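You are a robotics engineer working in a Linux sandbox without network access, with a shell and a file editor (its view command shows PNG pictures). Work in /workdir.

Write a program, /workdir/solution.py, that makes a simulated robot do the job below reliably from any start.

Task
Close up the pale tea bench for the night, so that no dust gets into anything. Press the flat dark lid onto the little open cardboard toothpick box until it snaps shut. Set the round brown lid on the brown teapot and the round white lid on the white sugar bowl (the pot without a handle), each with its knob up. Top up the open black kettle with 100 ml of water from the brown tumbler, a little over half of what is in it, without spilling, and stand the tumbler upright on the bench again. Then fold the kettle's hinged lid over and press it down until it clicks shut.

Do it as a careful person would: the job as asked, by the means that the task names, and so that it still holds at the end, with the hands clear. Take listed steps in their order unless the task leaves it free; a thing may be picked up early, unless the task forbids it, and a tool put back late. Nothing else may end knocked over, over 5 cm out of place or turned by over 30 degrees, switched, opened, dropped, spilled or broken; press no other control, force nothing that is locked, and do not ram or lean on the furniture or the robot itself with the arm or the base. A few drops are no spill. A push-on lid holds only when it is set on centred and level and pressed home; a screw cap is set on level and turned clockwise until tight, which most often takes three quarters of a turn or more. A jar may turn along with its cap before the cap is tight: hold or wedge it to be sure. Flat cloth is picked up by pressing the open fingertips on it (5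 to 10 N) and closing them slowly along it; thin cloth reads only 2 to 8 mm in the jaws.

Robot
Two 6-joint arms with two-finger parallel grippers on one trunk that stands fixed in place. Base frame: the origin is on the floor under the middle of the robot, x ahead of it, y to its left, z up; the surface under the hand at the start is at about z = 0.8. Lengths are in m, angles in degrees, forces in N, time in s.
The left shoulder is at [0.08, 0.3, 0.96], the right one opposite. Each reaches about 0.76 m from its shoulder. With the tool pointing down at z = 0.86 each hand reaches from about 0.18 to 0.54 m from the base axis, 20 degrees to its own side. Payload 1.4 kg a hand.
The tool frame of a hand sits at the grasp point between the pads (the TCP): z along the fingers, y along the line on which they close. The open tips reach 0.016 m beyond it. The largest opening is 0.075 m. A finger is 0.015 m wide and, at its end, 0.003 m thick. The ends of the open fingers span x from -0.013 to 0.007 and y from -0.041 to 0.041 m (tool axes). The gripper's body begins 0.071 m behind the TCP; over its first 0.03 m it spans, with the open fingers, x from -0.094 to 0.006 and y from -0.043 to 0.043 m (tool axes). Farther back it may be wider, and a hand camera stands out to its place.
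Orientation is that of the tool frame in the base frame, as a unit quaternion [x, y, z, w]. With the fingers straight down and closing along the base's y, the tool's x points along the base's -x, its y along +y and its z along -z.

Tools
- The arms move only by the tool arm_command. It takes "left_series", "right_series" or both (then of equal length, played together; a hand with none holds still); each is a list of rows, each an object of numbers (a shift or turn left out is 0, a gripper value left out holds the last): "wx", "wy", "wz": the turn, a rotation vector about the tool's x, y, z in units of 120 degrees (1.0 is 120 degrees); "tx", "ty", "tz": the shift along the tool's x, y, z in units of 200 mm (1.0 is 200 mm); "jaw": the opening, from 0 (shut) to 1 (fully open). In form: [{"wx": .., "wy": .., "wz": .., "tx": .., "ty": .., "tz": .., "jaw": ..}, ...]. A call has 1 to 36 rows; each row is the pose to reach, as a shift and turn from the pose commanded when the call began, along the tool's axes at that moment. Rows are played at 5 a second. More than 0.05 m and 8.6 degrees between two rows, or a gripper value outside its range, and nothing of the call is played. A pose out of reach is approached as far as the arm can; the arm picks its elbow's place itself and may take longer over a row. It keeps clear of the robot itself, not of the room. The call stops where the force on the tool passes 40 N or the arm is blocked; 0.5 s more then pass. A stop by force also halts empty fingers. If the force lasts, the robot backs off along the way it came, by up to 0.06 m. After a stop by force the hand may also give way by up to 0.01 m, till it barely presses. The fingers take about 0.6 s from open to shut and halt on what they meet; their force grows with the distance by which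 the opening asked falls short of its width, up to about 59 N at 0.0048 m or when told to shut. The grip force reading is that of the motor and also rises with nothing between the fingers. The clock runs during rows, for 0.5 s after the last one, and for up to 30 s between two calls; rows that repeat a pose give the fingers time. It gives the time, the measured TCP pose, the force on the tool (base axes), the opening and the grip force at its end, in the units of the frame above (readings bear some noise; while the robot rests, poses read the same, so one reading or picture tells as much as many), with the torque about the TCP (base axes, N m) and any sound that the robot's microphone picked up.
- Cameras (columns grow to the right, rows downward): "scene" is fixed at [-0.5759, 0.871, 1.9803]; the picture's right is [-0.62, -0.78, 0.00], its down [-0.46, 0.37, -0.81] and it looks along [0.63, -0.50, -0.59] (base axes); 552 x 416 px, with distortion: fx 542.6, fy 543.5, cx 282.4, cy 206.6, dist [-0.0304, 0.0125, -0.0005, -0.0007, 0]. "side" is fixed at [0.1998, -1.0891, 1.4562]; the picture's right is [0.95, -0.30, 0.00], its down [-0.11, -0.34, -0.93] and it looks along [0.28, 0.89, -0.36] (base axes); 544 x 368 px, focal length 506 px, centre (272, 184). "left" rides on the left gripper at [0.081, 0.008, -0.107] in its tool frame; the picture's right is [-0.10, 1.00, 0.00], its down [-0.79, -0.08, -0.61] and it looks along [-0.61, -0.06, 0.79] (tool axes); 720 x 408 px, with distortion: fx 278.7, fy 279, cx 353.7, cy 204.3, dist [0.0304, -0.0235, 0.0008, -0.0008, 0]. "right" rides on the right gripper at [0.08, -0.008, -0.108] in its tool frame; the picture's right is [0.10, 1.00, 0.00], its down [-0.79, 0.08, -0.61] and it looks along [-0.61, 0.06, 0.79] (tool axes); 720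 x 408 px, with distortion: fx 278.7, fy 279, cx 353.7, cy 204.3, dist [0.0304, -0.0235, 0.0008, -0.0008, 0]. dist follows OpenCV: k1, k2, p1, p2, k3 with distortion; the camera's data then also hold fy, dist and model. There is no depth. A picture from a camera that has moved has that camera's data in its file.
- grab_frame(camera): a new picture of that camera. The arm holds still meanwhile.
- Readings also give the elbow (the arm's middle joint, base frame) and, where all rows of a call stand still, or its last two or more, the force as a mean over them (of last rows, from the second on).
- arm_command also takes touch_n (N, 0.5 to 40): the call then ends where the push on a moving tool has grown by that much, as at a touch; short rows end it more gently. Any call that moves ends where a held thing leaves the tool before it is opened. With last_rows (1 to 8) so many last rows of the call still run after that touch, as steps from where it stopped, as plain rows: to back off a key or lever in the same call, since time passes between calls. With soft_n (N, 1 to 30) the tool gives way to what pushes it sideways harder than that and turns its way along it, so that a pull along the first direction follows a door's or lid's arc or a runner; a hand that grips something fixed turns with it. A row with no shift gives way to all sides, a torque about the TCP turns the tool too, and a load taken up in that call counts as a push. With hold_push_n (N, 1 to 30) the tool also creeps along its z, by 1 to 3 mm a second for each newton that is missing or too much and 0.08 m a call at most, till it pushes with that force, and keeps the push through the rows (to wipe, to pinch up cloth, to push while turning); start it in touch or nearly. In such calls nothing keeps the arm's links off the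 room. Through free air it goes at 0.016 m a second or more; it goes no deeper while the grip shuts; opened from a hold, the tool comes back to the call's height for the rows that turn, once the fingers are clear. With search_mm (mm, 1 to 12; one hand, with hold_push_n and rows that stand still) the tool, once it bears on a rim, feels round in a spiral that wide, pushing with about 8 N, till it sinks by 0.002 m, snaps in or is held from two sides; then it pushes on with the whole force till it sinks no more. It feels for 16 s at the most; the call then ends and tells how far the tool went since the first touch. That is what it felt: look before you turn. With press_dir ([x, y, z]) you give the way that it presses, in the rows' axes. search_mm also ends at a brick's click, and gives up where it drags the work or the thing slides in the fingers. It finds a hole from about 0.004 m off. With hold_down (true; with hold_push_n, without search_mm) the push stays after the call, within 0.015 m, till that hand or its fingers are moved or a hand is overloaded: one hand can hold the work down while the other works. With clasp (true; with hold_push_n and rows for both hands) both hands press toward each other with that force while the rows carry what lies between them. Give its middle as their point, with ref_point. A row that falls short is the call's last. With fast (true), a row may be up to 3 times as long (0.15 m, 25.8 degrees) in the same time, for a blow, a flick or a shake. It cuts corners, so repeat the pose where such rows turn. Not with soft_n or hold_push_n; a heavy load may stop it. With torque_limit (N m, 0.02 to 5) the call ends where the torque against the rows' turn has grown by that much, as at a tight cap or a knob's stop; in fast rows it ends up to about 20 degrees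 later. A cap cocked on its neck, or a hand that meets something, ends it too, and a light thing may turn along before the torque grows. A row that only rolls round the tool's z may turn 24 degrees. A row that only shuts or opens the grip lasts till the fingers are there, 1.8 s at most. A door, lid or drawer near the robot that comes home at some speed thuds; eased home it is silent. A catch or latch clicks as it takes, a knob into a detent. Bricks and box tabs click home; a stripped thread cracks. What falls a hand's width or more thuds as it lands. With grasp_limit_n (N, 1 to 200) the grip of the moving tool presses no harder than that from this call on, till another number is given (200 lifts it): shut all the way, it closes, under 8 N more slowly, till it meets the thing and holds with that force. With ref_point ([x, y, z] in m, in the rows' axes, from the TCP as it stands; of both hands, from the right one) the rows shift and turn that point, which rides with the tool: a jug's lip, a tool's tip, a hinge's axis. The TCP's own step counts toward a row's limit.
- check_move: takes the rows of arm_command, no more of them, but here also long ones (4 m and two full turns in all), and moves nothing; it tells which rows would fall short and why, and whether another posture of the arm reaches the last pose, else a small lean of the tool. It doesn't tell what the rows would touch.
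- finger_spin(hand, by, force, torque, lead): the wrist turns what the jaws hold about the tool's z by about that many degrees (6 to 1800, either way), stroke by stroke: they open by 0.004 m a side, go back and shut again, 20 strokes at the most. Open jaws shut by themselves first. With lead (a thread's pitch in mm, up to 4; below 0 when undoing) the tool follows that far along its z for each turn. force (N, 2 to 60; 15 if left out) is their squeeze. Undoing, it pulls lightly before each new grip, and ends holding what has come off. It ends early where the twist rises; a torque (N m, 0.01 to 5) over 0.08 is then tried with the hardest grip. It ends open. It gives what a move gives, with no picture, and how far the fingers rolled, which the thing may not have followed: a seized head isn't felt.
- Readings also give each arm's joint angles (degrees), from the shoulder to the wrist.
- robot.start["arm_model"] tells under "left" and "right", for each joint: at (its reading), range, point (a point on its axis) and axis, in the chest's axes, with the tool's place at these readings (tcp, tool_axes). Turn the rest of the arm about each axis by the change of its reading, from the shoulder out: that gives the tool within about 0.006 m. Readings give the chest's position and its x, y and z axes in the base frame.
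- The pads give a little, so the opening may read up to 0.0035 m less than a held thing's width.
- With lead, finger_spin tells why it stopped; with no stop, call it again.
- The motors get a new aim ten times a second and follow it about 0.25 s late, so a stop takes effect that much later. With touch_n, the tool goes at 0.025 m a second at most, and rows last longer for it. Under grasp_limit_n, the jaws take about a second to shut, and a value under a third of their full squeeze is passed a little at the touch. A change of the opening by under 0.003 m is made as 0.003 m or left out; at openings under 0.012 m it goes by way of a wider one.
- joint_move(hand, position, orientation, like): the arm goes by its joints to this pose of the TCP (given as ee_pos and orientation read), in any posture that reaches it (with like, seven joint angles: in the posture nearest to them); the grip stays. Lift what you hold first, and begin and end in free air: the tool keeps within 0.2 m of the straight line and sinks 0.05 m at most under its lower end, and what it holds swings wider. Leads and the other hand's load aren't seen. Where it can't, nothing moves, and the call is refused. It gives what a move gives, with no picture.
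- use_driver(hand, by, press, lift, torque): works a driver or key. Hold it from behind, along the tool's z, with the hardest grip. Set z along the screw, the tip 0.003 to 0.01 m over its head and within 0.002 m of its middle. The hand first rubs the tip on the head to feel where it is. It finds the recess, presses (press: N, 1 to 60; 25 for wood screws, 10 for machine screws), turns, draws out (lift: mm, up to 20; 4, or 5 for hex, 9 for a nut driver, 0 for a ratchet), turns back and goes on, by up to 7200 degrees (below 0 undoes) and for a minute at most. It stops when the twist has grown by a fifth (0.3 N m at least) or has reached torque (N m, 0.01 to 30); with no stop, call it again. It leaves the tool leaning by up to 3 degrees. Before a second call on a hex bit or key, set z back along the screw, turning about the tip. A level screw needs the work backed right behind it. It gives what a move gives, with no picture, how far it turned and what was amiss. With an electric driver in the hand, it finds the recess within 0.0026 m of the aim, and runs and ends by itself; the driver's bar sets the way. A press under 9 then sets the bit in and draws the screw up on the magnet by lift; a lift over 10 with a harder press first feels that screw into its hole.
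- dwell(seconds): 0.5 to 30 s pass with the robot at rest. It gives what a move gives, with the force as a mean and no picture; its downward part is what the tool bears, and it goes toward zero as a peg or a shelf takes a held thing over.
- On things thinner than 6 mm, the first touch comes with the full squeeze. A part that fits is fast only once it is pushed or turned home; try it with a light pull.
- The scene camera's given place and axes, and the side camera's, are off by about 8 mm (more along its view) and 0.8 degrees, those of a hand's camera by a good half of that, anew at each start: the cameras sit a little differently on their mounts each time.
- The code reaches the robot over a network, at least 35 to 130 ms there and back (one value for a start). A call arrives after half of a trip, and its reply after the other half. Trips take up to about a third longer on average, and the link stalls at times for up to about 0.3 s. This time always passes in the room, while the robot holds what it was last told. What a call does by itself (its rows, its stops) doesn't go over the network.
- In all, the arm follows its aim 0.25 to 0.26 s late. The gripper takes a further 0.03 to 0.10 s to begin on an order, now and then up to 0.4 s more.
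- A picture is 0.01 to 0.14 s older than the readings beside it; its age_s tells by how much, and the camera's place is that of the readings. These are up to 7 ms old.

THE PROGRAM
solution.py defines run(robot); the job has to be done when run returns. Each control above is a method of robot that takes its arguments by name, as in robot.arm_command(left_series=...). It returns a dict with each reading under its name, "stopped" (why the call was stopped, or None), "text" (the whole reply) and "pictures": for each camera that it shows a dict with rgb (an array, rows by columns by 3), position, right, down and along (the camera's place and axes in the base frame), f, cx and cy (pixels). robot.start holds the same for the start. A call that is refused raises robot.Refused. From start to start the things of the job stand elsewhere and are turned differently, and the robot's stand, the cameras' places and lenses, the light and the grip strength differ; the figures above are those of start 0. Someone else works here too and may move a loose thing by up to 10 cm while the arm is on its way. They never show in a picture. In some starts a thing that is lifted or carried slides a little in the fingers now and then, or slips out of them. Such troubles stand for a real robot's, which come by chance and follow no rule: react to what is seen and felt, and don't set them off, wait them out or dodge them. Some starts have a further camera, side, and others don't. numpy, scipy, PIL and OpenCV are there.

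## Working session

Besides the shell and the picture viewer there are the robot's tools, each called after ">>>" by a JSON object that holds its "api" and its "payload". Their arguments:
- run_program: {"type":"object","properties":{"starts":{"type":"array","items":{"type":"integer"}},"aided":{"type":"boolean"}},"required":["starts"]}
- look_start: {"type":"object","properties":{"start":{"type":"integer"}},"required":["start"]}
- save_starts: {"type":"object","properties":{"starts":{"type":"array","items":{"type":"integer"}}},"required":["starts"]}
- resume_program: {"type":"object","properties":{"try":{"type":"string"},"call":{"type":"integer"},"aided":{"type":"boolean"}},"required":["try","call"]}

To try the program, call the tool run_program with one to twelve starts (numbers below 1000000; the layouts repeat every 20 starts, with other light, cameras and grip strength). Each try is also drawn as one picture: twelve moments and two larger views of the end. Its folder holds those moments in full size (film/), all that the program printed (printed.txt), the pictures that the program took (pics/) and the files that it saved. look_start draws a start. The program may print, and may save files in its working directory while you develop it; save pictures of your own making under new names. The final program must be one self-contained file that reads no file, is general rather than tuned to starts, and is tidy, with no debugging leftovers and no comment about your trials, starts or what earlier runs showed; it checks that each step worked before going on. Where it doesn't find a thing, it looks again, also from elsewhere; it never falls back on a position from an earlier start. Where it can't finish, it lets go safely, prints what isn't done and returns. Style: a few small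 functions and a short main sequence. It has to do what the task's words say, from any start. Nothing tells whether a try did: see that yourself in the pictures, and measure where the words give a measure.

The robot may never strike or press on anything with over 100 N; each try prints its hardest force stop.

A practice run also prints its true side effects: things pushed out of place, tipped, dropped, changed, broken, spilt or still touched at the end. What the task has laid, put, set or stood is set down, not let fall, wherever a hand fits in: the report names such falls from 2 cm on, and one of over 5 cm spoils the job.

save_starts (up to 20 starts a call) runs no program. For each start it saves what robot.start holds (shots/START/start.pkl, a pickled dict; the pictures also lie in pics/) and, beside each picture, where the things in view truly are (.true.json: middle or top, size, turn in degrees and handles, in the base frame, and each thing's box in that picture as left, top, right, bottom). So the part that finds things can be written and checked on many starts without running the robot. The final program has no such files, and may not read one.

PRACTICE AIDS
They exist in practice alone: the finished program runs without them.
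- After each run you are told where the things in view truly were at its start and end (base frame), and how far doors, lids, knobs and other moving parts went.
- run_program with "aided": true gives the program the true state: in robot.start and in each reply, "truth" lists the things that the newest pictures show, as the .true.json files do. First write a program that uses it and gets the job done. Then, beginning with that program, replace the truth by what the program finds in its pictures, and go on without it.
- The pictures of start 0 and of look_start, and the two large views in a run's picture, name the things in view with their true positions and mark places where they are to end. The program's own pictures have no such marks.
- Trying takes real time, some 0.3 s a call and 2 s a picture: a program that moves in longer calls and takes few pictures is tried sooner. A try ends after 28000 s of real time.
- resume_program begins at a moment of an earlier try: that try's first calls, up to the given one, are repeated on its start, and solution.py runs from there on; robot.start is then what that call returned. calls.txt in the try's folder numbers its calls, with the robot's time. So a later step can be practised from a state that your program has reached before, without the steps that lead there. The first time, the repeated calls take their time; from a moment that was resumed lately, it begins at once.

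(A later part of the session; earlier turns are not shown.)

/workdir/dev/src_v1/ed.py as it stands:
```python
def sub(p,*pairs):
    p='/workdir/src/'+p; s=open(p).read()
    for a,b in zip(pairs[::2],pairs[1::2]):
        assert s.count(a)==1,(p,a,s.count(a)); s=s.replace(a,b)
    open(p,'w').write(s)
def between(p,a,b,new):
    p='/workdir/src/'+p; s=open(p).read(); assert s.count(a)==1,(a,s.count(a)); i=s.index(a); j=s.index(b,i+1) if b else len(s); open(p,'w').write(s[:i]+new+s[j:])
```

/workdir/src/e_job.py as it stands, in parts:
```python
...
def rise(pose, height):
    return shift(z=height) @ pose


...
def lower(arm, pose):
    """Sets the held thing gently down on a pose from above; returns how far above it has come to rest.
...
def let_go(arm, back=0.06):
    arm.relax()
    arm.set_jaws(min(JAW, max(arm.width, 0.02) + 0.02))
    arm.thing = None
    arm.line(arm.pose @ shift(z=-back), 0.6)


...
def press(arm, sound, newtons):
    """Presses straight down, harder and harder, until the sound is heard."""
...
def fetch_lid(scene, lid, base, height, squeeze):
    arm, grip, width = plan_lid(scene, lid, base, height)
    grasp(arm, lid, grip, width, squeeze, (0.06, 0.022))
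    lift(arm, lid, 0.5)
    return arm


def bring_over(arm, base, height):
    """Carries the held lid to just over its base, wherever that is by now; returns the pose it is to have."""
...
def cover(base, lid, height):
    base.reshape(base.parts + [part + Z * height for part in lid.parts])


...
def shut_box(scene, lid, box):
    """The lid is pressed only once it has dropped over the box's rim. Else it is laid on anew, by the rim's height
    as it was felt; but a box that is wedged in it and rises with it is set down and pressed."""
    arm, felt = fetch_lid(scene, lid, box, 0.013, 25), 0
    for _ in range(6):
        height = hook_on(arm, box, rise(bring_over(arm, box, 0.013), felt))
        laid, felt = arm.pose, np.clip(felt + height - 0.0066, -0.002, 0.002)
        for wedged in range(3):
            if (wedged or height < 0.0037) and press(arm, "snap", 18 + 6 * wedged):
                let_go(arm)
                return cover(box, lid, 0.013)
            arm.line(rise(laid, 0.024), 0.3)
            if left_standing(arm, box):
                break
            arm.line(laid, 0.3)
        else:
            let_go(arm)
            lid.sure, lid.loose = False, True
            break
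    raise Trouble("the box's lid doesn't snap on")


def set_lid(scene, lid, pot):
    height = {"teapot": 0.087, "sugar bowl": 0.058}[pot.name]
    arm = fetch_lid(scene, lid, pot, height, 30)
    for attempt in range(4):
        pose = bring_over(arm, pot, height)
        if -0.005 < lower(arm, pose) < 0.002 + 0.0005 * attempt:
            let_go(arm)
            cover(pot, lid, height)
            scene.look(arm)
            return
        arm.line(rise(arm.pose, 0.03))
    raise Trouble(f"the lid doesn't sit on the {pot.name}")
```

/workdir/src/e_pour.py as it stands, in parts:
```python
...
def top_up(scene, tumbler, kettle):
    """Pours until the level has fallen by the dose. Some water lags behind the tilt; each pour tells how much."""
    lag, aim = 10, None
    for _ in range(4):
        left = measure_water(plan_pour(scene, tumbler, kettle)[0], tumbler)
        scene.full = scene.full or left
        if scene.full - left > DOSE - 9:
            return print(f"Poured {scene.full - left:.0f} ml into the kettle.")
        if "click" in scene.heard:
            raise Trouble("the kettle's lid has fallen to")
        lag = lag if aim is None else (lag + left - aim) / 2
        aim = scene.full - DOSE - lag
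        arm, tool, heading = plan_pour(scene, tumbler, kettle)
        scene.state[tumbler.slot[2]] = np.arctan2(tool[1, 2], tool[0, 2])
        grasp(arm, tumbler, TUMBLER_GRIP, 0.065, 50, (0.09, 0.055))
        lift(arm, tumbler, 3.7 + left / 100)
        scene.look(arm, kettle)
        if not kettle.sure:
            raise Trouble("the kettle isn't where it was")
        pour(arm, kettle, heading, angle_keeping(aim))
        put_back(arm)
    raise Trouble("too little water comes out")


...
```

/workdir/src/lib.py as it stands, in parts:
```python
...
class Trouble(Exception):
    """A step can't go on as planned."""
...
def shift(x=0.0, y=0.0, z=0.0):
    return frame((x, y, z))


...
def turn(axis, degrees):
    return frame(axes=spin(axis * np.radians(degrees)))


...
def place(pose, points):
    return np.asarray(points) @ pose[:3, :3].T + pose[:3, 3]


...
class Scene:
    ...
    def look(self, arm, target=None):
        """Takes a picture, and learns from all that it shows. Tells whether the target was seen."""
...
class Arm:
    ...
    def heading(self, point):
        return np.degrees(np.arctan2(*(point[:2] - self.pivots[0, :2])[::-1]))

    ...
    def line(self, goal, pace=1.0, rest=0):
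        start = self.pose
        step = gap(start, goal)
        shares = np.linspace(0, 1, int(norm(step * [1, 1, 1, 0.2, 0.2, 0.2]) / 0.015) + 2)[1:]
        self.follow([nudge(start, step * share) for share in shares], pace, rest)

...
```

```bash
cd /workdir/src; cat > /tmp/p.py <<'EOF'
from ed import *
between('e_job.py','def set_lid(',None,'''AIMS = np.array([(0.6, 0.6, 2), (1.8, 1.8, 1), (2.5, 0, 1), (0, 2.5, 1), (0, 0, 1.5), (1.5, -2, 2), (-2, 1.5, 2.5),
                 (-1.8, -1.8, 3)]) / 1000  # away from the arm's foot, toward the other arm, and the height that counts as seated


def set_lid(scene, lid, pot):
    """A lid that comes to rest high lies on the rim: it is lifted and tried again a little aside."""
    height = {"teapot": 0.087, "sugar bowl": 0.058}[pot.name]
    arm = fetch_lid(scene, lid, pot, height, 30)
    for away, across, seated in AIMS:
        pose = bring_over(arm, pot, height)
        aside = place(turn(Z, arm.heading(pose[:3, 3])), [away, -across * np.sign(arm.pivots[0, 1]), 0])
        if -0.005 < lower(arm, shift(*aside) @ pose) < seated:
            let_go(arm)
            cover(pot, lid, height)
            scene.look(arm)
            return
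        arm.line(rise(arm.pose, 0.03))
    raise Trouble(f"the lid doesn't sit on the {pot.name}")
''')
sub('e_job.py','''        for wedged in range(3):
            if (wedged or height < 0.0037) and press(arm, "snap", 18 + 6 * wedged):''','''        for wedged, newtons in enumerate((18, 24, 30, 30)):
            if (wedged or height < 0.0037) and press(arm, "snap", newtons):''')
sub('e_pour.py','lag, aim = 10, None','lag, aim = 11.5, None','DOSE - 9:','DOSE - 10:','lag = lag if aim is None else (lag + left - aim) / 2','lag = lag if aim is None else (2 * lag + left - aim) / 3')
EOF
PYTHONPATH=. python3 /tmp/p.py; ./mk.sh tap.py; cat b_view.py
```

```text
# ---------------------------------------------------------------- pictures

class View:
    """An undistorted picture, its colour cues and the pose of its camera."""

    def __init__(self, picture):
        self.f, self.centre = picture["f"], np.array([picture["cx"], picture["cy"]])
        ideal = np.array([[self.f, 0, picture["cx"]], [0, self.f, picture["cy"]], [0, 0, 1]])
        lens = ideal.copy()
        lens[1, 1] = picture.get("fy", self.f)
        rows, columns = picture["rgb"].shape[:2]
        u, v = cv2.initUndistortRectifyMap(lens, np.array(picture.get("dist", [0] * 5), float), None, ideal,
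                                           (columns, rows), cv2.CV_32FC1)
        self.rgb = cv2.remap(cv2.GaussianBlur(picture["rgb"].astype(np.float32), (0, 0), 0.6), u, v, cv2.INTER_LINEAR)
        self.free = ((u > 3) & (u < columns - 4) & (v > 3) & (v < rows - 4)).astype(np.float32)
        axes = np.array([picture["right"], picture["down"], picture["along"]]).T
        self.pose = frame(picture["position"], Rotation.from_matrix(axes).as_matrix())
        self.grey = self.rgb[..., 1].copy()
        self.cues, self.dim = {"dark": -self.grey}, 0.08 * np.percentile(self.grey, 90)

    def bench_colour(self):
        spots = grid(np.linspace(0.35, 0.7, 40), np.linspace(-0.4, 0.45, 80), [BENCH])
        pixels = self.project(spots)
        colours = self.read(self.rgb, pixels[self.read(self.free, pixels) > 0.99]) + 1
        colours = colours[colours[:, 1] > np.percentile(colours[:, 1], 40)]
        unclipped = colours[:, 0] < max(250, np.percentile(colours[:, 0], 10) + 0.1)
        return np.median(colours[unclipped] / colours[unclipped, 1:2], 0)

    def set_cues(self, bench):
        """Cues that are nought on the bench, in light and shadow alike."""
        self.cues["red"] = (2.5 * (self.rgb[..., 0] / bench[0] - self.grey)).astype(np.float32)
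        self.cues["white"] = (2.5 * (self.rgb[..., 2] / bench[2] - self.grey)).astype(np.float32)
        self.cues["smoke"], self.cues["pink"] = self.cues["red"] - self.grey, self.cues["red"] + self.cues["white"]
        self.cues["water"] = self.cues["white"] / 2 - self.cues["red"]

    def local(self, points):
        return (points - self.pose[:3, 3]) @ self.pose[:3, :3]

    def project(self, points):
        c = self.local(points)
        return np.where(c[..., 2:] > 0.01, self.f * c[..., :2] / np.maximum(c[..., 2:], 0.01) + self.centre, -999)

    def read(self, image, pixels):
        if not pixels.size:
            return np.zeros(pixels.shape[:-1] + image.shape[2:])
        table = pixels.reshape(len(pixels), -1, 2).astype(np.float32)
        return cv2.remap(image, table, None, cv2.INTER_LINEAR).reshape(pixels.shape[:-1] + image.shape[2:])

    def hull(self, points):
        points = points[self.local(points)[:, 2] > 0.01]
        pixels = self.project(points)
        corners = cv2.convexHull(pixels.astype(np.float32), returnPoints=False).ravel() if len(points) > 2 else []
        return points[corners], pixels[corners]

    def paint(self, parts, grow):
        mask = np.zeros(self.grey.shape, np.uint8)
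        for _, pixels in map(self.hull, parts):
            if len(pixels):
                cv2.fillPoly(mask, [pixels.round().astype(np.int32)], 1)
        return cv2.dilate(mask, np.ones((2 * grow + 1,) * 2, np.uint8))

    def outline(self, parts, count=120):
        """Points on the silhouette, as dense as count round the first part, and its normals in the picture."""
        hulls = [(points, pixels, np.roll(pixels, -1, 0) - pixels) for points, pixels in map(self.hull, parts) if len(points) > 2]
        if not hulls:
            return np.zeros((0, 3)), np.zeros((0, 2))
        pitch = max(1.5, norm(hulls[0][2], axis=1).sum() / count)
        outward = [sides[:, ::-1] * [1, -1] / (norm(sides, axis=1)[:, None] + 1e-9) for _, _, sides in hulls]
        spots, normals = [], []
        for k, (points, pixels, sides) in enumerate(hulls):
            way = np.r_[0, np.cumsum(norm(sides, axis=1))]
            i, share = np.divmod(np.interp(np.arange(pitch / 2, way[-1], pitch), way, np.arange(len(way))), 1)
            i = i.astype(int) % len(points)
            j = (i + 1) % len(points)
            beside = pixels[i] + sides[i] * share[:, None] + 1.5 * outward[k][i]
            keep = np.ones(len(i), bool)
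            for other in set(range(len(hulls))) - {k}:
                keep &= ((hulls[other][1] * outward[other]).sum(1) - beside @ outward[other].T).min(1) < 0
            depth = self.local(points)[:, 2]
            share = share * depth[i] / (share * depth[i] + (1 - share) * depth[j])
            spots.append((points[i] + (points[j] - points[i]) * share[:, None])[keep])
            normals.append(outward[k][i][keep])
        return np.vstack(spots), np.vstack(normals)

    def share(self, parts, mask):
        """How much of the parts' outline lies within the mask."""
        pixels = self.project(self.outline(parts)[0])
        return self.read(mask, pixels).sum() / (1 + len(pixels))

    def contrast(self, pixels, normals, cue, width):
        """How well each of several placings of an outline parts the cue from its surroundings."""
        inner, outer = pixels - width * normals, pixels + width * normals
        step = self.read(self.cues[cue], inner) - self.read(self.cues[cue], outer)
        light = self.read(self.grey, inner) + self.read(self.grey, outer) + 2 * self.dim
        return ((np.clip(step / light / 0.2, -0.5, 1) - 0.3) * self.read(self.free, pixels)).sum(-1)

    def edges(self, pixels, normals, cue, reach):
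        """The offset along each normal to the clearest edge within reach, and its strength."""
        offsets = np.arange(-reach - 1.5, reach + 1.6, 0.5)
        lines = pixels[:, None] + normals[:, None] * offsets[:, None]
        along = (normals[:, ::-1] * [1, -1])[:, None]
        values = sum(self.read(self.cues[cue], lines + k * along) for k in (-1, 0, 1)) / 3
        grey = self.read(self.grey, lines)
        steps = values[:, :-4] - values[:, 4:]
        left, middle, right, offsets = steps[:, :-2], steps[:, 1:-1], steps[:, 2:], offsets[3:-3]
        strength = middle / ((grey[:, 1:-5] + grey[:, 5:-1]) / 2 + self.dim) * ((middle >= left) & (middle > right))
        best = np.arange(len(pixels)), (strength * (1 - 0.4 * (offsets / reach) ** 2)).argmax(1)
        peak = 0.25 * (left - right)[best] / np.minimum((left - 2 * middle + right)[best], -1e-6)
        return offsets[best[1]] + np.clip(peak, -0.5, 0.5), strength[best]

    def slopes(self, points, normals, pivot):
        """Pixels that each outline point moves outward for a nudge about the pivot."""
        c = self.local(points)
        push = np.c_[normals, -(normals * c[:, :2]).sum(1) / c[:, 2]] * self.f / c[:, 2:] @ self.pose[:3, :3].T
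        return np.c_[push, np.cross(points - pivot, push)]


class Fit:
    """The pose near a guess at which the parts' outline lies on the picture's edges. Blur may swell or
    shrink the outline by some part of a pixel."""

    def __init__(self, view, parts, cue, rough, guess, prior, start=np.zeros(6), reaches=(6, 5, 4, 3, 3, 3), swell=0.6):
        self.step, self.cov, self.pose = start, prior, guess
        self.quality = self.shown = self.strain = self.contrast = 0.0
        known = block_diag(inv(prior), swell ** -2)
        for reach in reaches:
            pose = nudge(guess, self.step)
            points, normals = view.outline([place(pose, part) for part in parts])
            free = view.read(view.free, view.project(points)) > 0.99
            if free.sum() < 12:
                self.quality = self.shown = 0.0
                return
            points, normals = points[free], normals[free]
            offsets, strength = view.edges(view.project(points), normals, cue, reach)
            slopes, found = np.c_[view.slopes(points, normals, pose[:3, 3]), np.ones(len(points))], strength > 0.1
            slack = np.hypot(0.7, rough / 1000 * norm(slopes[:, :3], axis=1))
            wanted, miss = offsets + slopes[:, :6] @ self.step, offsets
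            for _ in range(4):
                weighed = slopes.T * found / (1 + (miss / (0.3 * reach)) ** 2) / (2 * slack) ** 2
                cov = inv(known + weighed @ slopes)
                best = cov @ weighed @ wanted
                miss = wanted - slopes @ best
            self.step, self.cov = best[:6], cov[:6, :6]
            self.quality, self.shown, self.contrast = np.mean(found / (1 + (miss / slack) ** 4)), free.mean(), np.median(strength)
        self.pose = nudge(guess, self.step)
        self.strain = np.sqrt(self.step @ inv(prior) @ self.step)

    def good(self, quality, shown):
        return self.quality > quality and self.shown > shown and self.strain < 4


def camera_mount(view, tool, width):
    """How clearly the fingertips show, and where in the tool frame their outline puts the camera."""
    view.pose = inv(tool) @ view.pose
    parts = fingers(width)
    view.free = view.free * (1 - view.paint(palm(width) + [part for part in parts if part[:, 2].max() < -0.03], 0))
    points, normals = view.outline(parts)
    steps = grid(*[np.linspace(-0.012, 0.012, 17)] * 2, [-0.005, 0, 0.005]) @ view.pose[:3, :3].T
    best = steps[view.contrast(view.project(points + steps[:, None]), normals, "dark", 3).argmax()]
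    prior = spread(4, 0.3)
    centred = [part - view.pose[:3, 3] for part in parts]
    fit = Fit(view, centred, "dark", 0.2, frame(view.pose[:3, 3]), prior, np.r_[best, 0, 0, 0], (8, 6, 4, 3, 2, 2), 0.01)
    return fit.quality, frame(view.pose[:3, 3]) @ inv(fit.pose) @ view.pose
```

>>> {"api": "run_program", "payload": {"starts": [44,40,46,47,48,49,50,51], "aided": true}}

```text
start 44: the program ran to its end; ended at 488 s after 277 calls; force stops 0; side effects: none; picture: runs/061_start44/film.png
truly, at the start (base frame, m): empty toothpick box middle [0.449, 0.226, 0.81], turned -134.0 degrees; teapot lid middle [0.353, -0.185, 0.816], turned 88.0 degrees; brown teapot middle [0.526, -0.181, 0.847], turned 11.0 degrees; sugar bowl lid middle [0.39, -0.014, 0.818], turned -153.0 degrees; sugar bowl middle [0.53, 0.03, 0.832], turned 90.0 degrees; smoked tumbler middle [0.53, 0.38, 0.865], turned 90.0 degrees; kettle middle [0.59, 0.187, 0.914], turned -90.0 degrees; tea bench top [0.53, -0.05, 0.8], turned 90.0 degrees; kettle lid middle [0.591, 0.165, 1.072], turned to 82.0 degrees (shut 0.0, open 82.0); toothpick box lid middle [0.38, 0.28, 0.804], turned 90.0 degrees; white guest towel middle [0.424, 0.44, 0.812], its own corners [[0.478, 0.378, 0.803], [0.481, 0.383, 0.809], [0.503, 0.397, 0.807], [0.479, 0.376, 0.819]], 29% lying open; blue teacup middle [0.45, -0.45, 0.836], turned -140.0 degrees; kettle switch middle [0.493, 0.163, 0.838], turned to 0.0 degrees (shut 0.0, open 14.0); kettle base middle [0.59, 0.218, 0.811], turned -90.0 degrees; tea tray middle [0.49, -0.54, 0.825], turned 90.0 degrees; teaspoon middle [0.56, -0.55, 0.816], turned 95.0 degrees
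truly, at the end (base frame, m): empty toothpick box middle [0.451, 0.219, 0.81], turned -133.0 degrees; teapot lid middle [0.531, -0.179, 0.903], turned 161.0 degrees; brown teapot middle [0.526, -0.18, 0.847], turned 11.0 degrees; sugar bowl lid middle [0.531, 0.03, 0.876], turned -138.0 degrees; sugar bowl middle [0.53, 0.03, 0.832], turned 90.0 degrees; smoked tumbler middle [0.534, 0.38, 0.865], turned 90.0 degrees; kettle middle [0.586, 0.188, 0.914], turned -91.0 degrees; tea bench top [0.53, -0.05, 0.8], turned 90.0 degrees; kettle lid middle [0.587, 0.216, 1.015], turned to -0.0 degrees (shut 0.0, open 82.0); toothpick box lid middle [0.452, 0.219, 0.818], turned 47.0 degrees; white guest towel middle [0.424, 0.44, 0.812], its own corners [[0.478, 0.378, 0.803], [0.481, 0.383, 0.809], [0.503, 0.397, 0.807], [0.479, 0.376, 0.819]], 29% lying open; blue teacup middle [0.45, -0.45, 0.836], turned -140.0 degrees; kettle switch middle [0.49, 0.165, 0.838], turned to 0.0 degrees (shut 0.0, open 14.0); tea tray middle [0.49, -0.54, 0.825], turned 90.0 degrees; kettle base middle [0.59, 0.218, 0.811], turned -90.0 degrees; white teacup middle [0.44, -0.64, 0.836], turned -120.0 degrees
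truly, parts that move: kettle lid turns from 0 (shut) to 82 (open) degrees: 82 at the start, 0 to 82 on the way, -0 at the end; kettle switch turns from 0 (shut) to 14 (open) degrees: 0 at the start, 0 to 0 on the way, 0 at the end; towel warmer switch turns from -7 (shut) to 7 (open) degrees: -7 at the start, -7 to -7 on the way, -7 at the end; dial turns from 0 (shut) to 355 (open) degrees: 0 at the start, 0 to 0 on the way, 0 at the end
Trouble: the teapot lid isn't where it was
Poured 101 ml into the kettle.
The tea bench is closed up.

start 40: the program ran to its end; ended at 897 s after 561 calls; force stops 0; side effects: pick box tipped; pick box was pushed out of place; picture: runs/061_start40/film.png
truly, at the start (base frame, m): empty toothpick box middle [0.433, 0.215, 0.81], turned -91.0 degrees; teapot lid middle [0.351, -0.04, 0.816], turned -91.0 degrees; brown teapot middle [0.592, -0.22, 0.847], turned -1.0 degrees; sugar bowl lid middle [0.344, 0.075, 0.818], turned -73.0 degrees; sugar bowl middle [0.651, -0.088, 0.832], turned 97.0 degrees; smoked tumbler middle [0.53, 0.33, 0.865], turned 90.0 degrees; kettle middle [0.59, 0.137, 0.914], turned -90.0 degrees; tea bench top [0.53, -0.1, 0.8], turned 90.0 degrees; kettle lid middle [0.591, 0.115, 1.072], turned to 82.0 degrees (shut 0.0, open 82.0); toothpick box lid middle [0.38, 0.23, 0.804], turned 90.0 degrees; white guest towel middle [0.424, 0.39, 0.812], its own corners [[0.478, 0.328, 0.803], [0.481, 0.333, 0.809], [0.503, 0.347, 0.807], [0.479, 0.326, 0.819]], 29% lying open; blue teacup middle [0.45, -0.5, 0.836], turned -140.0 degrees; kettle switch middle [0.493, 0.113, 0.838], turned to 0.0 degrees (shut 0.0, open 14.0); kettle base middle [0.59, 0.168, 0.811], turned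 -90.0 degrees; tea tray middle [0.49, -0.59, 0.825], turned 90.0 degrees; towel warmer switch middle [0.538, 0.59, 0.834], turned to -7.0 degrees (shut -7.0, open 7.0)
truly, at the end (base frame, m): empty toothpick box middle [0.395, 0.27, 0.817], turned -74.0 degrees; teapot lid middle [0.597, -0.221, 0.903], turned -120.0 degrees; brown teapot middle [0.592, -0.22, 0.847], turned -1.0 degrees; sugar bowl lid middle [0.651, -0.089, 0.876], turned -119.0 degrees; sugar bowl middle [0.651, -0.088, 0.832], turned 96.0 degrees; smoked tumbler middle [0.535, 0.331, 0.865], turned 90.0 degrees; kettle middle [0.589, 0.137, 0.914], turned -90.0 degrees; tea bench top [0.53, -0.1, 0.8], turned 90.0 degrees; kettle lid middle [0.59, 0.165, 1.015], turned to -0.0 degrees (shut 0.0, open 82.0); toothpick box lid middle [0.374, 0.226, 0.804], turned 89.0 degrees; white guest towel middle [0.424, 0.39, 0.812], its own corners [[0.478, 0.328, 0.803], [0.481, 0.333, 0.809], [0.503, 0.347, 0.807], [0.479, 0.326, 0.819]], 29% lying open; blue teacup middle [0.45, -0.5, 0.836], turned -140.0 degrees; kettle switch middle [0.493, 0.113, 0.838], turned to 0.0 degrees (shut 0.0, open 14.0); kettle base middle [0.59, 0.168, 0.811], turned -90.0 degrees; tea tray middle [0.49, -0.59, 0.825], turned 90.0 degrees
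truly, parts that move: kettle lid turns from 0 (shut) to 82 (open) degrees: 82 at the start, -0 to 82 on the way, -0 at the end; kettle switch turns from 0 (shut) to 14 (open) degrees: 0 at the start, 0 to 0 on the way, 0 at the end; towel warmer switch turns from -7 (shut) to 7 (open) degrees: -7 at the start, -7 to -7 on the way, -7 at the end; teapot cupboard left door turns from 0 (shut) to 95 (open) degrees: 0 at the start, 0 to 0 on the way, 0 at the end; towel warmer door turns from 0 (shut) to 110 (open) degrees: 0 at the start, 0 to 0 on the way, 0 at the end; towel chest top drawer slides from 0 (shut) to 370 (open) mm: 0 at the start, 0 to 0 on the way, 0 at the end; dial turns from 0 (shut) to 355 (open) degrees: 0 at the start, 0 to 0 on the way, 0 at the end
Trouble: no way is within reach and clear of the other things
Trouble: can't find the box
Trouble: can't find the box
Trouble: can't find the box
Poured 102 ml into the kettle.
Not done: shut the toothpick box

start 46: the program ran to its end; ended at 435 s after 236 calls; force stops 0; side effects: none; picture: runs/061_start46/film.png
truly, at the start (base frame, m): empty toothpick box middle [0.464, 0.141, 0.81], turned 110.0 degrees; teapot lid middle [0.504, -0.13, 0.816], turned 112.0 degrees; brown teapot middle [0.653, -0.272, 0.847], turned -13.0 degrees; sugar bowl lid middle [0.46, 0.015, 0.818], turned 53.0 degrees; sugar bowl middle [0.7, -0.071, 0.832], turned -81.0 degrees; smoked tumbler middle [0.63, 0.33, 0.865], turned 90.0 degrees; kettle middle [0.69, 0.137, 0.914], turned -90.0 degrees; tea bench top [0.63, -0.1, 0.8], turned 90.0 degrees; kettle lid middle [0.691, 0.115, 1.072], turned to 82.0 degrees (shut 0.0, open 82.0); toothpick box lid middle [0.48, 0.23, 0.804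], turned 90.0 degrees; white guest towel middle [0.524, 0.39, 0.812], its own corners [[0.578, 0.328, 0.803], [0.581, 0.333, 0.809], [0.603, 0.347, 0.807], [0.579, 0.326, 0.819]], 29% lying open; blue teacup middle [0.55, -0.5, 0.836], turned -140.0 degrees; kettle switch middle [0.593, 0.113, 0.838], turned to 0.0 degrees (shut 0.0, open 14.0); kettle base middle [0.69, 0.168, 0.811], turned -90.0 degrees; tea tray middle [0.59, -0.59, 0.825], turned 90.0 degrees; towel warmer switch middle [0.638, 0.59, 0.834], turned to -7.0 degrees (shut -7.0, open 7.0)
truly, at the end (base frame, m): empty toothpick box middle [0.467, 0.15, 0.81], turned 110.0 degrees; teapot lid middle [0.658, -0.274, 0.903], turned 81.0 degrees; brown teapot middle [0.653, -0.273, 0.847], turned -12.0 degrees; sugar bowl lid middle [0.701, -0.071, 0.876], turned 23.0 degrees; sugar bowl middle [0.7, -0.071, 0.832], turned -81.0 degrees; smoked tumbler middle [0.634, 0.33, 0.865], turned 90.0 degrees; kettle middle [0.69, 0.137, 0.914], turned -90.0 degrees; tea bench top [0.63, -0.1, 0.8], turned 90.0 degrees; kettle lid middle [0.69, 0.165, 1.015], turned to -0.0 degrees (shut 0.0, open 82.0); toothpick box lid middle [0.467, 0.15, 0.817], turned 110.0 degrees; white guest towel middle [0.524, 0.39, 0.812], its own corners [[0.578, 0.328, 0.803], [0.581, 0.333, 0.809], [0.603, 0.347, 0.807], [0.579, 0.326, 0.819]], 29% lying open; blue teacup middle [0.55, -0.5, 0.836], turned -140.0 degrees; kettle switch middle [0.593, 0.112, 0.838], turned to 0.0 degrees (shut 0.0, open 14.0)
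truly, parts that move: kettle lid turns from 0 (shut) to 82 (open) degrees: 82 at the start, -0 to 82 on the way, -0 at the end; kettle switch turns from 0 (shut) to 14 (open) degrees: 0 at the start, 0 to 0 on the way, 0 at the end; towel warmer switch turns from -7 (shut) to 7 (open) degrees: -7 at the start, -7 to -7 on the way, -7 at the end; teapot cupboard left door turns from 0 (shut) to 95 (open) degrees: 0 at the start, 0 to 0 on the way, 0 at the end; dial turns from 0 (shut) to 355 (open) degrees: 0 at the start, 0 to 0 on the way, 0 at the end
Poured 101 ml into the kettle.
The tea bench is closed up.

start 47: the program ran to its end; ended at 401 s after 233 calls; force stops 0; side effects: none; picture: runs/061_start47/film.png
truly, at the start (base frame, m): empty toothpick box middle [0.355, 0.043, 0.81], turned -153.0 degrees; teapot lid middle [0.35, -0.208, 0.816], turned 177.0 degrees; brown teapot middle [0.536, -0.255, 0.847], turned -38.0 degrees; sugar bowl lid middle [0.341, -0.078, 0.818], turned 84.0 degrees; sugar bowl middle [0.53, -0.07, 0.832], turned 90.0 degrees; smoked tumbler middle [0.53, 0.28, 0.865], turned 90.0 degrees; kettle middle [0.59, 0.087, 0.914], turned -90.0 degrees; kettle lid middle [0.591, 0.065, 1.072], turned to 82.0 degrees (shut 0.0, open 82.0); white guest towel middle [0.424, 0.34, 0.812], its own corners [[0.478, 0.278, 0.803], [0.481, 0.283, 0.809], [0.503, 0.297, 0.807], [0.479, 0.276, 0.819]], 29% lying open; toothpick box lid middle [0.38, 0.18, 0.804], turned 90.0 degrees; blue teacup middle [0.45, -0.55, 0.836], turned -140.0 degrees; kettle switch middle [0.493, 0.063, 0.838], turned to 0.0 degrees (shut 0.0, open 14.0); kettle base middle [0.59, 0.118, 0.811], turned -90.0 degrees; towel warmer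 switch middle [0.538, 0.54, 0.834], turned to -7.0 degrees (shut -7.0, open 7.0); tea tray middle [0.49, -0.64, 0.825], turned 90.0 degrees; tea strainer middle [0.76, -0.4, 0.824], turned 98.0 degrees
truly, at the end (base frame, m): empty toothpick box middle [0.361, 0.053, 0.81], turned -154.0 degrees; teapot lid middle [0.54, -0.256, 0.903], turned 87.0 degrees; brown teapot middle [0.536, -0.255, 0.847], turned -38.0 degrees; sugar bowl lid middle [0.531, -0.07, 0.876], turned 39.0 degrees; sugar bowl middle [0.53, -0.07, 0.832], turned 90.0 degrees; smoked tumbler middle [0.533, 0.28, 0.865], turned 90.0 degrees; kettle middle [0.59, 0.086, 0.914], turned -90.0 degrees; tea bench top [0.53, -0.15, 0.8], turned 90.0 degrees; kettle lid middle [0.591, 0.114, 1.015], turned to -0.0 degrees (shut 0.0, open 82.0); white guest towel middle [0.424, 0.34, 0.812], its own corners [[0.478, 0.278, 0.803], [0.481, 0.283, 0.809], [0.503, 0.297, 0.807], [0.479, 0.276, 0.819]], 29% lying open; toothpick box lid middle [0.361, 0.053, 0.817], turned 26.0 degrees; blue teacup middle [0.45, -0.55, 0.836], turned -140.0 degrees; kettle switch middle [0.493, 0.062, 0.838], turned to 0.0 degrees (shut 0.0, open 14.0); towel warmer switch middle [0.538, 0.54, 0.834], turned to -7.0 degrees (shut -7.0, open 7.0); kettle base middle [0.59, 0.118, 0.811], turned -90.0 degrees
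truly, parts that move: kettle lid turns from 0 (shut) to 82 (open) degrees: 82 at the start, -0 to 82 on the way, -0 at the end; kettle switch turns from 0 (shut) to 14 (open) degrees: 0 at the start, 0 to 0 on the way, 0 at the end; towel warmer switch turns from -7 (shut) to 7 (open) degrees: -7 at the start, -7 to -7 on the way, -7 at the end; dial turns from 0 (shut) to 355 (open) degrees: 0 at the start, 0 to 0 on the way, 0 at the end; teapot cupboard left door turns from 0 (shut) to 95 (open) degrees: 0 at the start, 0 to 0 on the way, 0 at the end
Poured 100 ml into the kettle.
The tea bench is closed up.

start 48: the program ran to its end; ended at 549 s after 264 calls; force stops 0; side effects: none; picture: runs/061_start48/film.png
truly, at the start (base frame, m): empty toothpick box middle [0.366, 0.134, 0.81], turned 55.0 degrees; teapot lid middle [0.439, -0.142, 0.816], turned 4.0 degrees; brown teapot middle [0.417, -0.281, 0.847], turned 163.0 degrees; sugar bowl lid middle [0.376, 0.024, 0.818], turned 70.0 degrees; sugar bowl middle [0.617, -0.053, 0.832], turned 69.0 degrees; smoked tumbler middle [0.48, 0.33, 0.865], turned 90.0 degrees; kettle middle [0.54, 0.137, 0.914], turned -90.0 degrees; tea bench top [0.48, -0.1, 0.8], turned 90.0 degrees; kettle lid middle [0.541, 0.115, 1.072], turned to 82.0 degrees (shut 0.0, open 82.0); toothpick box lid middle [0.33, 0.23, 0.804], turned 90.0 degrees; white guest towel middle [0.374, 0.39, 0.812], its own corners [[0.428, 0.328, 0.803], [0.431, 0.333, 0.809], [0.453, 0.347, 0.807], [0.429, 0.326, 0.819]], 29% lying open; blue teacup middle [0.4, -0.5, 0.836], turned -140.0 degrees; kettle switch middle [0.443, 0.113, 0.838], turned to 0.0 degrees (shut 0.0, open 14.0); kettle base middle [0.54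, 0.168, 0.811], turned -90.0 degrees; tea tray middle [0.44, -0.59, 0.825], turned 90.0 degrees; towel warmer switch middle [0.488, 0.59, 0.834], turned to -7.0 degrees (shut -7.0, open 7.0)
truly, at the end (base frame, m): empty toothpick box middle [0.365, 0.125, 0.81], turned 55.0 degrees; teapot lid middle [0.414, -0.28, 0.903], turned -146.0 degrees; brown teapot middle [0.417, -0.281, 0.847], turned 163.0 degrees; sugar bowl lid middle [0.376, 0.024, 0.818], turned 70.0 degrees; sugar bowl middle [0.617, -0.053, 0.832], turned 69.0 degrees; smoked tumbler middle [0.484, 0.331, 0.865], turned 90.0 degrees; kettle middle [0.54, 0.137, 0.914], turned -90.0 degrees; tea bench top [0.48, -0.1, 0.8], turned 90.0 degrees; kettle lid middle [0.541, 0.165, 1.015], turned to -0.0 degrees (shut 0.0, open 82.0); white guest towel middle [0.374, 0.39, 0.812], its own corners [[0.428, 0.328, 0.803], [0.431, 0.333, 0.809], [0.453, 0.347, 0.807], [0.429, 0.326, 0.819]], 29% lying open; toothpick box lid middle [0.365, 0.125, 0.817], turned 55.0 degrees; blue teacup middle [0.4, -0.5, 0.836], turned -140.0 degrees; kettle switch middle [0.444, 0.113, 0.838], turned to 0.0 degrees (shut 0.0, open 14.0); kettle base middle [0.54, 0.168, 0.811], turned -90.0 degrees; tea tray middle [0.44, -0.59, 0.825], turned 90.0 degrees; teaspoon middle [0.51, -0.6, 0.816], turned 95.0 degrees
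truly, parts that move: kettle lid turns from 0 (shut) to 82 (open) degrees: 82 at the start, -0 to 82 on the way, -0 at the end; kettle switch turns from 0 (shut) to 14 (open) degrees: 0 at the start, 0 to 0 on the way, 0 at the end; towel warmer switch turns from -7 (shut) to 7 (open) degrees: -7 at the start, -7 to -7 on the way, -7 at the end; dial turns from 0 (shut) to 355 (open) degrees: 0 at the start, 0 to 0 on the way, 0 at the end
Trouble: the sugar lid isn't where it was
Trouble: the sugar lid isn't where it was
Trouble: the sugar lid isn't where it was
Trouble: the sugar lid isn't where it was
Poured 98 ml into the kettle.
Not done: set the lid on the sugar bowl

start 49: the program ran to its end; ended at 458 s after 250 calls; force stops 0; side effects: none; picture: runs/061_start49/film.png
truly, at the start (base frame, m): empty toothpick box middle [0.384, 0.052, 0.81], turned -66.0 degrees; teapot lid middle [0.418, -0.354, 0.816], turned 138.0 degrees; brown teapot middle [0.61, -0.285, 0.847], turned -14.0 degrees; sugar bowl lid middle [0.431, -0.068, 0.818], turned 84.0 degrees; sugar bowl middle [0.579, -0.141, 0.832], turned 6.0 degrees; smoked tumbler middle [0.58, 0.23, 0.865], turned 90.0 degrees; kettle middle [0.64, 0.037, 0.914], turned -90.0 degrees; tea bench top [0.58, -0.2, 0.8], turned 90.0 degrees; kettle lid middle [0.641, 0.015, 1.072], turned to 82.0 degrees (shut 0.0, open 82.0); white guest towel middle [0.474, 0.29, 0.812], its own corners [[0.528, 0.228, 0.803], [0.531, 0.233, 0.809], [0.553, 0.247, 0.807], [0.529, 0.226, 0.819]], 29% lying open; toothpick box lid middle [0.43, 0.13, 0.804], turned 90.0 degrees; towel warmer switch middle [0.588, 0.49, 0.834], turned to -7.0 degrees (shut -7.0, open 7.0); blue teacup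 middle [0.5, -0.6, 0.836], turned -140.0 degrees; kettle switch middle [0.543, 0.013, 0.838], turned to 0.0 degrees (shut 0.0, open 14.0); kettle base middle [0.64, 0.068, 0.811], turned -90.0 degrees; towel chest top drawer middle [0.565, 0.56, 0.646], slid to 0.0 (shut 0.0, open 0.37)
truly, at the end (base frame, m): empty toothpick box middle [0.384, 0.046, 0.81], turned -66.0 degrees; teapot lid middle [0.615, -0.286, 0.903], turned 93.0 degrees; brown teapot middle [0.61, -0.285, 0.847], turned -14.0 degrees; sugar bowl lid middle [0.58, -0.141, 0.876], turned 91.0 degrees; sugar bowl middle [0.579, -0.141, 0.832], turned 6.0 degrees; smoked tumbler middle [0.585, 0.23, 0.865], turned 90.0 degrees; kettle middle [0.64, 0.037, 0.914], turned -90.0 degrees; tea bench top [0.58, -0.2, 0.8], turned 90.0 degrees; kettle lid middle [0.641, 0.064, 1.015], turned to -0.0 degrees (shut 0.0, open 82.0); white guest towel middle [0.474, 0.29, 0.812], its own corners [[0.528, 0.228, 0.803], [0.531, 0.233, 0.809], [0.553, 0.247, 0.807], [0.529, 0.226, 0.819]], 29% lying open; toothpick box lid middle [0.384, 0.046, 0.817], turned 113.0 degrees; towel warmer switch middle [0.588, 0.49, 0.834], turned to -7.0 degrees (shut -7.0, open 7.0); blue teacup middle [0.5, -0.6, 0.836], turned -140.0 degrees; kettle switch middle [0.544, 0.012, 0.838], turned to 0.0 degrees (shut 0.0, open 14.0)
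truly, parts that move: kettle lid turns from 0 (shut) to 82 (open) degrees: 82 at the start, -0 to 82 on the way, -0 at the end; towel warmer switch turns from -7 (shut) to 7 (open) degrees: -7 at the start, -7 to -7 on the way, -7 at the end; kettle switch turns from 0 (shut) to 14 (open) degrees: 0 at the start, 0 to 0 on the way, 0 at the end; towel chest top drawer slides from 0 (shut) to 370 (open) mm: 0 at the start, 0 to 0 on the way, 0 at the end; towel warmer door turns from 0 (shut) to 110 (open) degrees: 0 at the start, 0 to 0 on the way, 0 at the end; teapot cupboard left door turns from 0 (shut) to 95 (open) degrees: 0 at the start, 0 to 0 on the way, 0 at the end; dial turns from 0 (shut) to 355 (open) degrees: 0 at the start, 0 to 0 on the way, 0 at the end
Trouble: the sugar lid isn't where it was
Poured 105 ml into the kettle.
The tea bench is closed up.

start 50: the program ran to its end; ended at 406 s after 243 calls; force stops 0; side effects: none; picture: runs/061_start50/film.png
truly, at the start (base frame, m): empty toothpick box middle [0.519, 0.035, 0.81], turned 163.0 degrees; teapot lid middle [0.462, -0.27, 0.816], turned -160.0 degrees; brown teapot middle [0.65, -0.346, 0.847], turned -168.0 degrees; sugar bowl lid middle [0.471, -0.097, 0.818], turned -84.0 degrees; sugar bowl middle [0.63, -0.12, 0.832], turned 90.0 degrees; smoked tumbler middle [0.63, 0.23, 0.865], turned 90.0 degrees; kettle middle [0.69, 0.037, 0.914], turned -90.0 degrees; tea bench top [0.63, -0.2, 0.8], turned 90.0 degrees; kettle lid middle [0.691, 0.015, 1.072], turned to 82.0 degrees (shut 0.0, open 82.0); white guest towel middle [0.524, 0.29, 0.812], its own corners [[0.578, 0.228, 0.803], [0.581, 0.233, 0.809], [0.603, 0.247, 0.807], [0.579, 0.226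, 0.819]], 29% lying open; toothpick box lid middle [0.48, 0.13, 0.804], turned 90.0 degrees; towel warmer switch middle [0.638, 0.49, 0.834], turned to -7.0 degrees (shut -7.0, open 7.0); blue teacup middle [0.55, -0.6, 0.836], turned -140.0 degrees; kettle switch middle [0.593, 0.013, 0.838], turned to 0.0 degrees (shut 0.0, open 14.0); kettle base middle [0.69, 0.068, 0.811], turned -90.0 degrees; towel chest top drawer middle [0.615, 0.56, 0.646], slid to 0.0 (shut 0.0, open 0.37)
truly, at the end (base frame, m): empty toothpick box middle [0.526, 0.028, 0.81], turned 163.0 degrees; teapot lid middle [0.649, -0.347, 0.903], turned 156.0 degrees; brown teapot middle [0.65, -0.346, 0.847], turned -168.0 degrees; sugar bowl lid middle [0.63, -0.12, 0.876], turned -98.0 degrees; sugar bowl middle [0.63, -0.12, 0.832], turned 90.0 degrees; smoked tumbler middle [0.633, 0.229, 0.865], turned 90.0 degrees; kettle middle [0.69, 0.036, 0.914], turned -90.0 degrees; tea bench top [0.63, -0.2, 0.8], turned 90.0 degrees; kettle lid middle [0.691, 0.064, 1.015], turned to -0.0 degrees (shut 0.0, open 82.0); white guest towel middle [0.524, 0.29, 0.812], its own corners [[0.578, 0.228, 0.803], [0.581, 0.233, 0.809], [0.603, 0.247, 0.807], [0.579, 0.226, 0.819]], 29% lying open; toothpick box lid middle [0.526, 0.028, 0.817], turned 162.0 degrees
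truly, parts that move: kettle lid turns from 0 (shut) to 82 (open) degrees: 82 at the start, -0 to 82 on the way, -0 at the end; towel warmer switch turns from -7 (shut) to 7 (open) degrees: -7 at the start, -7 to -7 on the way, -7 at the end; kettle switch turns from 0 (shut) to 14 (open) degrees: 0 at the start, 0 to 0 on the way, 0 at the end; towel chest top drawer slides from 0 (shut) to 370 (open) mm: 0 at the start, 0 to 0 on the way, 0 at the end; towel warmer door turns from 0 (shut) to 110 (open) degrees: 0 at the start, 0 to 0 on the way, 0 at the end; teapot cupboard left door turns from 0 (shut) to 95 (open) degrees: 0 at the start, 0 to 0 on the way, 0 at the end; dial turns from 0 (shut) to 355 (open) degrees: 0 at the start, 0 to 0 on the way, 0 at the end
Poured 98 ml into the kettle.
The tea bench is closed up.

start 51: the program ran to its end; ended at 450 s after 245 calls; force stops 0; side effects: none; picture: runs/061_start51/film.png
truly, at the start (base frame, m): empty toothpick box middle [0.394, 0.008, 0.81], turned 34.0 degrees; teapot lid middle [0.472, -0.279, 0.816], turned -177.0 degrees; brown teapot middle [0.602, -0.318, 0.847], turned -84.0 degrees; sugar bowl lid middle [0.417, -0.103, 0.818], turned 153.0 degrees; sugar bowl middle [0.542, -0.137, 0.832], turned -1.0 degrees; smoked tumbler middle [0.53, 0.23, 0.865], turned 90.0 degrees; kettle middle [0.59, 0.037, 0.914], turned -90.0 degrees; tea bench top [0.53, -0.2, 0.8], turned 90.0 degrees; kettle lid middle [0.591, 0.015, 1.072], turned to 82.0 degrees (shut 0.0, open 82.0); white guest towel middle [0.424, 0.29, 0.812], its own corners [[0.478, 0.228, 0.803], [0.481, 0.233, 0.809], [0.503, 0.247, 0.807], [0.479, 0.226, 0.819]], 29% lying open; toothpick box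 lid middle [0.38, 0.13, 0.804], turned 90.0 degrees; towel warmer switch middle [0.538, 0.49, 0.834], turned to -7.0 degrees (shut -7.0, open 7.0); blue teacup middle [0.45, -0.6, 0.836], turned -140.0 degrees; kettle switch middle [0.493, 0.013, 0.838], turned to 0.0 degrees (shut 0.0, open 14.0); kettle base middle [0.59, 0.068, 0.811], turned -90.0 degrees; towel chest top drawer middle [0.515, 0.56, 0.646], slid to 0.0 (shut 0.0, open 0.37)
truly, at the end (base frame, m): empty toothpick box middle [0.403, 0.009, 0.81], turned 33.0 degrees; teapot lid middle [0.604, -0.319, 0.903], turned -147.0 degrees; brown teapot middle [0.602, -0.318, 0.847], turned -84.0 degrees; sugar bowl lid middle [0.544, -0.137, 0.876], turned -159.0 degrees; sugar bowl middle [0.542, -0.137, 0.832], turned -1.0 degrees; smoked tumbler middle [0.533, 0.229, 0.865], turned 90.0 degrees; kettle middle [0.59, 0.036, 0.914], turned -90.0 degrees; kettle lid middle [0.591, 0.064, 1.015], turned to -0.0 degrees (shut 0.0, open 82.0); white guest towel middle [0.424, 0.29, 0.812], its own corners [[0.478, 0.228, 0.803], [0.481, 0.233, 0.809], [0.503, 0.247, 0.807], [0.479, 0.226, 0.819]], 29% lying open; toothpick box lid middle [0.403, 0.009, 0.817], turned 33.0 degrees; towel warmer switch middle [0.538, 0.49, 0.834], turned to -7.0 degrees (shut -7.0, open 7.0); blue teacup middle [0.45, -0.6, 0.836], turned -140.0 degrees; kettle switch middle [0.494, 0.012, 0.838], turned to 0.0 degrees (shut 0.0, open 14.0); towel warmer door middle [0.537, 0.639, 0.999], turned to 0.0 degrees (shut 0.0, open 110.0)
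truly, parts that move: kettle lid turns from 0 (shut) to 82 (open) degrees: 82 at the start, -0 to 82 on the way, -0 at the end; towel warmer switch turns from -7 (shut) to 7 (open) degrees: -7 at the start, -7 to -7 on the way, -7 at the end; kettle switch turns from 0 (shut) to 14 (open) degrees: 0 at the start, 0 to 0 on the way, 0 at the end; towel chest top drawer slides from 0 (shut) to 370 (open) mm: 0 at the start, 0 to 0 on the way, 0 at the end; dial turns from 0 (shut) to 355 (open) degrees: 0 at the start, 0 to 0 on the way, 0 at the end; towel warmer door turns from 0 (shut) to 110 (open) degrees: 0 at the start, 0 to 0 on the way, 0 at the end; teapot cupboard left door turns from 0 (shut) to 95 (open) degrees: 0 at the start, 0 to 0 on the way, 0 at the end
Trouble: the sugar lid isn't where it was
Poured 103 ml into the kettle.
The tea bench is closed up.
```

```bash
cd /workdir/runs; for s in 40; do echo == $s; grep -v "survey$\|let_go\|check_rim \[0. 0. 0.\]" 061_start$s/notes.txt | head -30; done; for s in 48 49 51 44; do echo == $s;  grep "confirm .* lid" 061_start$s/notes.txt; done; cat ../src/mv.py
```

```text
== 40
39 t63 p10 confirm box lid True [384.7 227.6]
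42 t66 p11 confirm box lid True [384.3 227.7]
54 t82 p11 close_on left box lid w61.7 lean31 [12.6 -6.4  1.7 -1.8 -2.8 -0.6]
61 t88 p13 confirm box True [438.7 213.1]
63 t90 p14 check_hold False [0. 0. 0. 0. 0. 0.]
68 t95 p16 check_hold True [-4.8 -2.1 -5.8  1.   0.9 -0.9]
68 t95 p16 inspect
73 t101 p18 confirm box True [438.4 212.7]
75 t102 p19 check_hold False [0. 0. 0. 0. 0. 0.]
83 t116 p19 hook_on 9.2 [-2.8 -0.7  9.7]
94 t125 p23 confirm box False [433.9 228.7]
99 t131 p25 confirm box True [433.6 230.1]
101 t132 p26 check_hold False [0. 0. 0. 0. 0. 0.]
106 t137 p28 check_hold True [ 0.1 -0.9 -0.2  0.   0.4 -0.1]
106 t137 p28 inspect
111 t143 p30 confirm box True [433.6 228.8]
113 t144 p31 check_hold False [0. 0. 0. 0. 0. 0.]
121 t159 p31 hook_on 8.4 [-4.2  0.9  5.9]
131 t167 p35 confirm box False [427.7 245.1]
136 t172 p37 confirm box True [428.  244.9]
138 t173 p38 check_hold True [ 0.  -0.3 -0.  -0.   0.3 -0. ]
146 t189 p38 hook_on 8.6 [-3.  -0.5  7.6]
154 t197 p41 confirm box False [418.9 258.7]
160 t203 p43 confirm box True [419.7 258.5]
162 t204 p44 check_hold True [ 0.  -0.2  0.   0.1  0.3  0.1]
170 t220 p44 hook_on 10.4 [ 1.5 -1.8  5.3]
178 t228 p47 confirm box False [408.1 267.2]
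183 t236 p48 check_hold True [ 0.1  0.1  0.1  0.1  0.1 -0.1]
197 t248 p48 lower 5.0 [ 0.6 -0.8  5.  -0.1 -0.2 -0.1] [-10.    1.4  19.3]
267 t376 p68 survey TROUBLE can't find the box
== 48
42 t71 p11 confirm box lid True [330.9 229.9]
45 t74 p12 confirm box lid True [330.9 230.1]
75 t135 p16 confirm teapot lid True [ 440.6 -142.3]
78 t138 p17 confirm teapot lid True [ 440.4 -142.4]
112 t207 p22 confirm sugar lid True [377.  25.]
115 t210 p23 confirm sugar lid False [377.  25.]
130 t253 p26 confirm sugar lid True [377.1  24.6]
133 t256 p27 confirm sugar lid False [377.1  24.7]
148 t298 p30 confirm sugar lid True [377.3  24.4]
151 t300 p31 confirm sugar lid False [377.6  24.4]
166 t343 p34 confirm sugar lid True [377.1  24.4]
169 t346 p35 confirm sugar lid False [377.6  24.6]
== 49
39 t65 p10 confirm box lid True [432.  129.7]
42 t68 p11 confirm box lid True [432.  129.9]
75 t126 p15 confirm teapot lid True [ 420.1 -353.6]
78 t129 p16 confirm teapot lid True [ 419.6 -353.9]
111 t186 p21 confirm sugar lid False [433.3 -68.5]
126 t226 p24 confirm sugar lid True [ 412.9 -130. ]
129 t229 p25 confirm sugar lid True [ 413.2 -130. ]
== 51
39 t64 p10 confirm box lid True [380.6 129.1]
42 t67 p11 confirm box lid True [380.8 128.7]
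75 t125 p16 confirm teapot lid True [ 467.  -279.1]
78 t128 p17 confirm teapot lid True [ 467.3 -279.1]
109 t182 p22 confirm sugar lid False [ 415.  -103.4]
123 t220 p25 confirm sugar lid True [ 402.4 -196.4]
126 t222 p26 confirm sugar lid True [ 402.5 -196.4]
== 44
42 t69 p11 confirm box lid True [379.6 280.1]
45 t72 p12 confirm box lid True [378.8 279.9]
99 t159 p18 confirm teapot lid True [ 353.7 -188.3]
102 t162 p19 confirm teapot lid False [ 357.3 -248.2]
117 t203 p22 confirm teapot lid True [ 359.2 -251.1]
120 t206 p23 confirm teapot lid True [ 358.5 -250.6]
152 t266 p28 confirm sugar lid True [389.7 -13.9]
155 t269 p29 confirm sugar lid True [389.6 -14.6]
"mv.py run start i j k... : pictures with overlays of the marks (state before the picture is used) and after"
from dv import *
def marks(run,s):
    L=load(run,s); r=Fake(L[0][2]); sc=Scene(); arms={x:Arm(r,sc,x) for x in('left','right')}; T={t['name']:t for t in r.start.get('truth',[])}; n=0
    for name,kw,q in L[1:]:
        if name=='mark':
            sc.state=q['state'].copy(); sc.cov=q['cov'].astype(float)
            for a,qq,w in zip(sc.arms,q['q'],q['w']): a.q=qq; a.width=w; a.thing=None
            for a,l in zip(sc.arms,q.get('lash',[0,0])): a.lash=l
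            a=arms[q['side']]; a.thing=q['thing'] and sc.things[q['thing']]; a.held=q['held']; a.mount=q.get('mount',a.mount)
            if q['lid']!=sc.lid_angle: sc.swing_lid(q['lid'])
            for k,(st,su,lo,np_) in q['flags'].items():
                t=sc.things[k]; t.stands,t.sure,t.loose=st,su,lo
                if np_>len(t.parts):
                    l,h={'box':('box lid',.013),'teapot':('teapot lid',.087),'sugar bowl':('sugar lid',.058)}[k]; cover(t,sc.things[l],h)
            yield n,sc,a,T
        else:
            for t in q.get('truth',[]) or []: T[t['name']]=t
            if name=='grab_frame': r.frame=q; n+=1
def overlay(sc,a,g=.5,knob=False):
    v=a.picture(); im=show(v,sc,[t.detail.solids() for t in sc.standing() if t.detail],gamma=g)
    if a.thing: dots(im,v.project(v.outline([place(a.pose,p) for p in a.load],70)[0]),(255,0,0))
    return im
if __name__=='__main__':
    run,s=sys.argv[1:3]; want=list(map(int,sys.argv[3:])); ims=[]
    for n,sc,a,T in marks(run,s):
        if n in want:
            im=overlay(sc,a,knob=True); cv2.putText(im,str(n)+a.side[0],(5,20),0,.7,(255,255,0),2); ims.append(im)
        elif a.bench_colour is None: a.picture()
    sheet(ims,2)
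```

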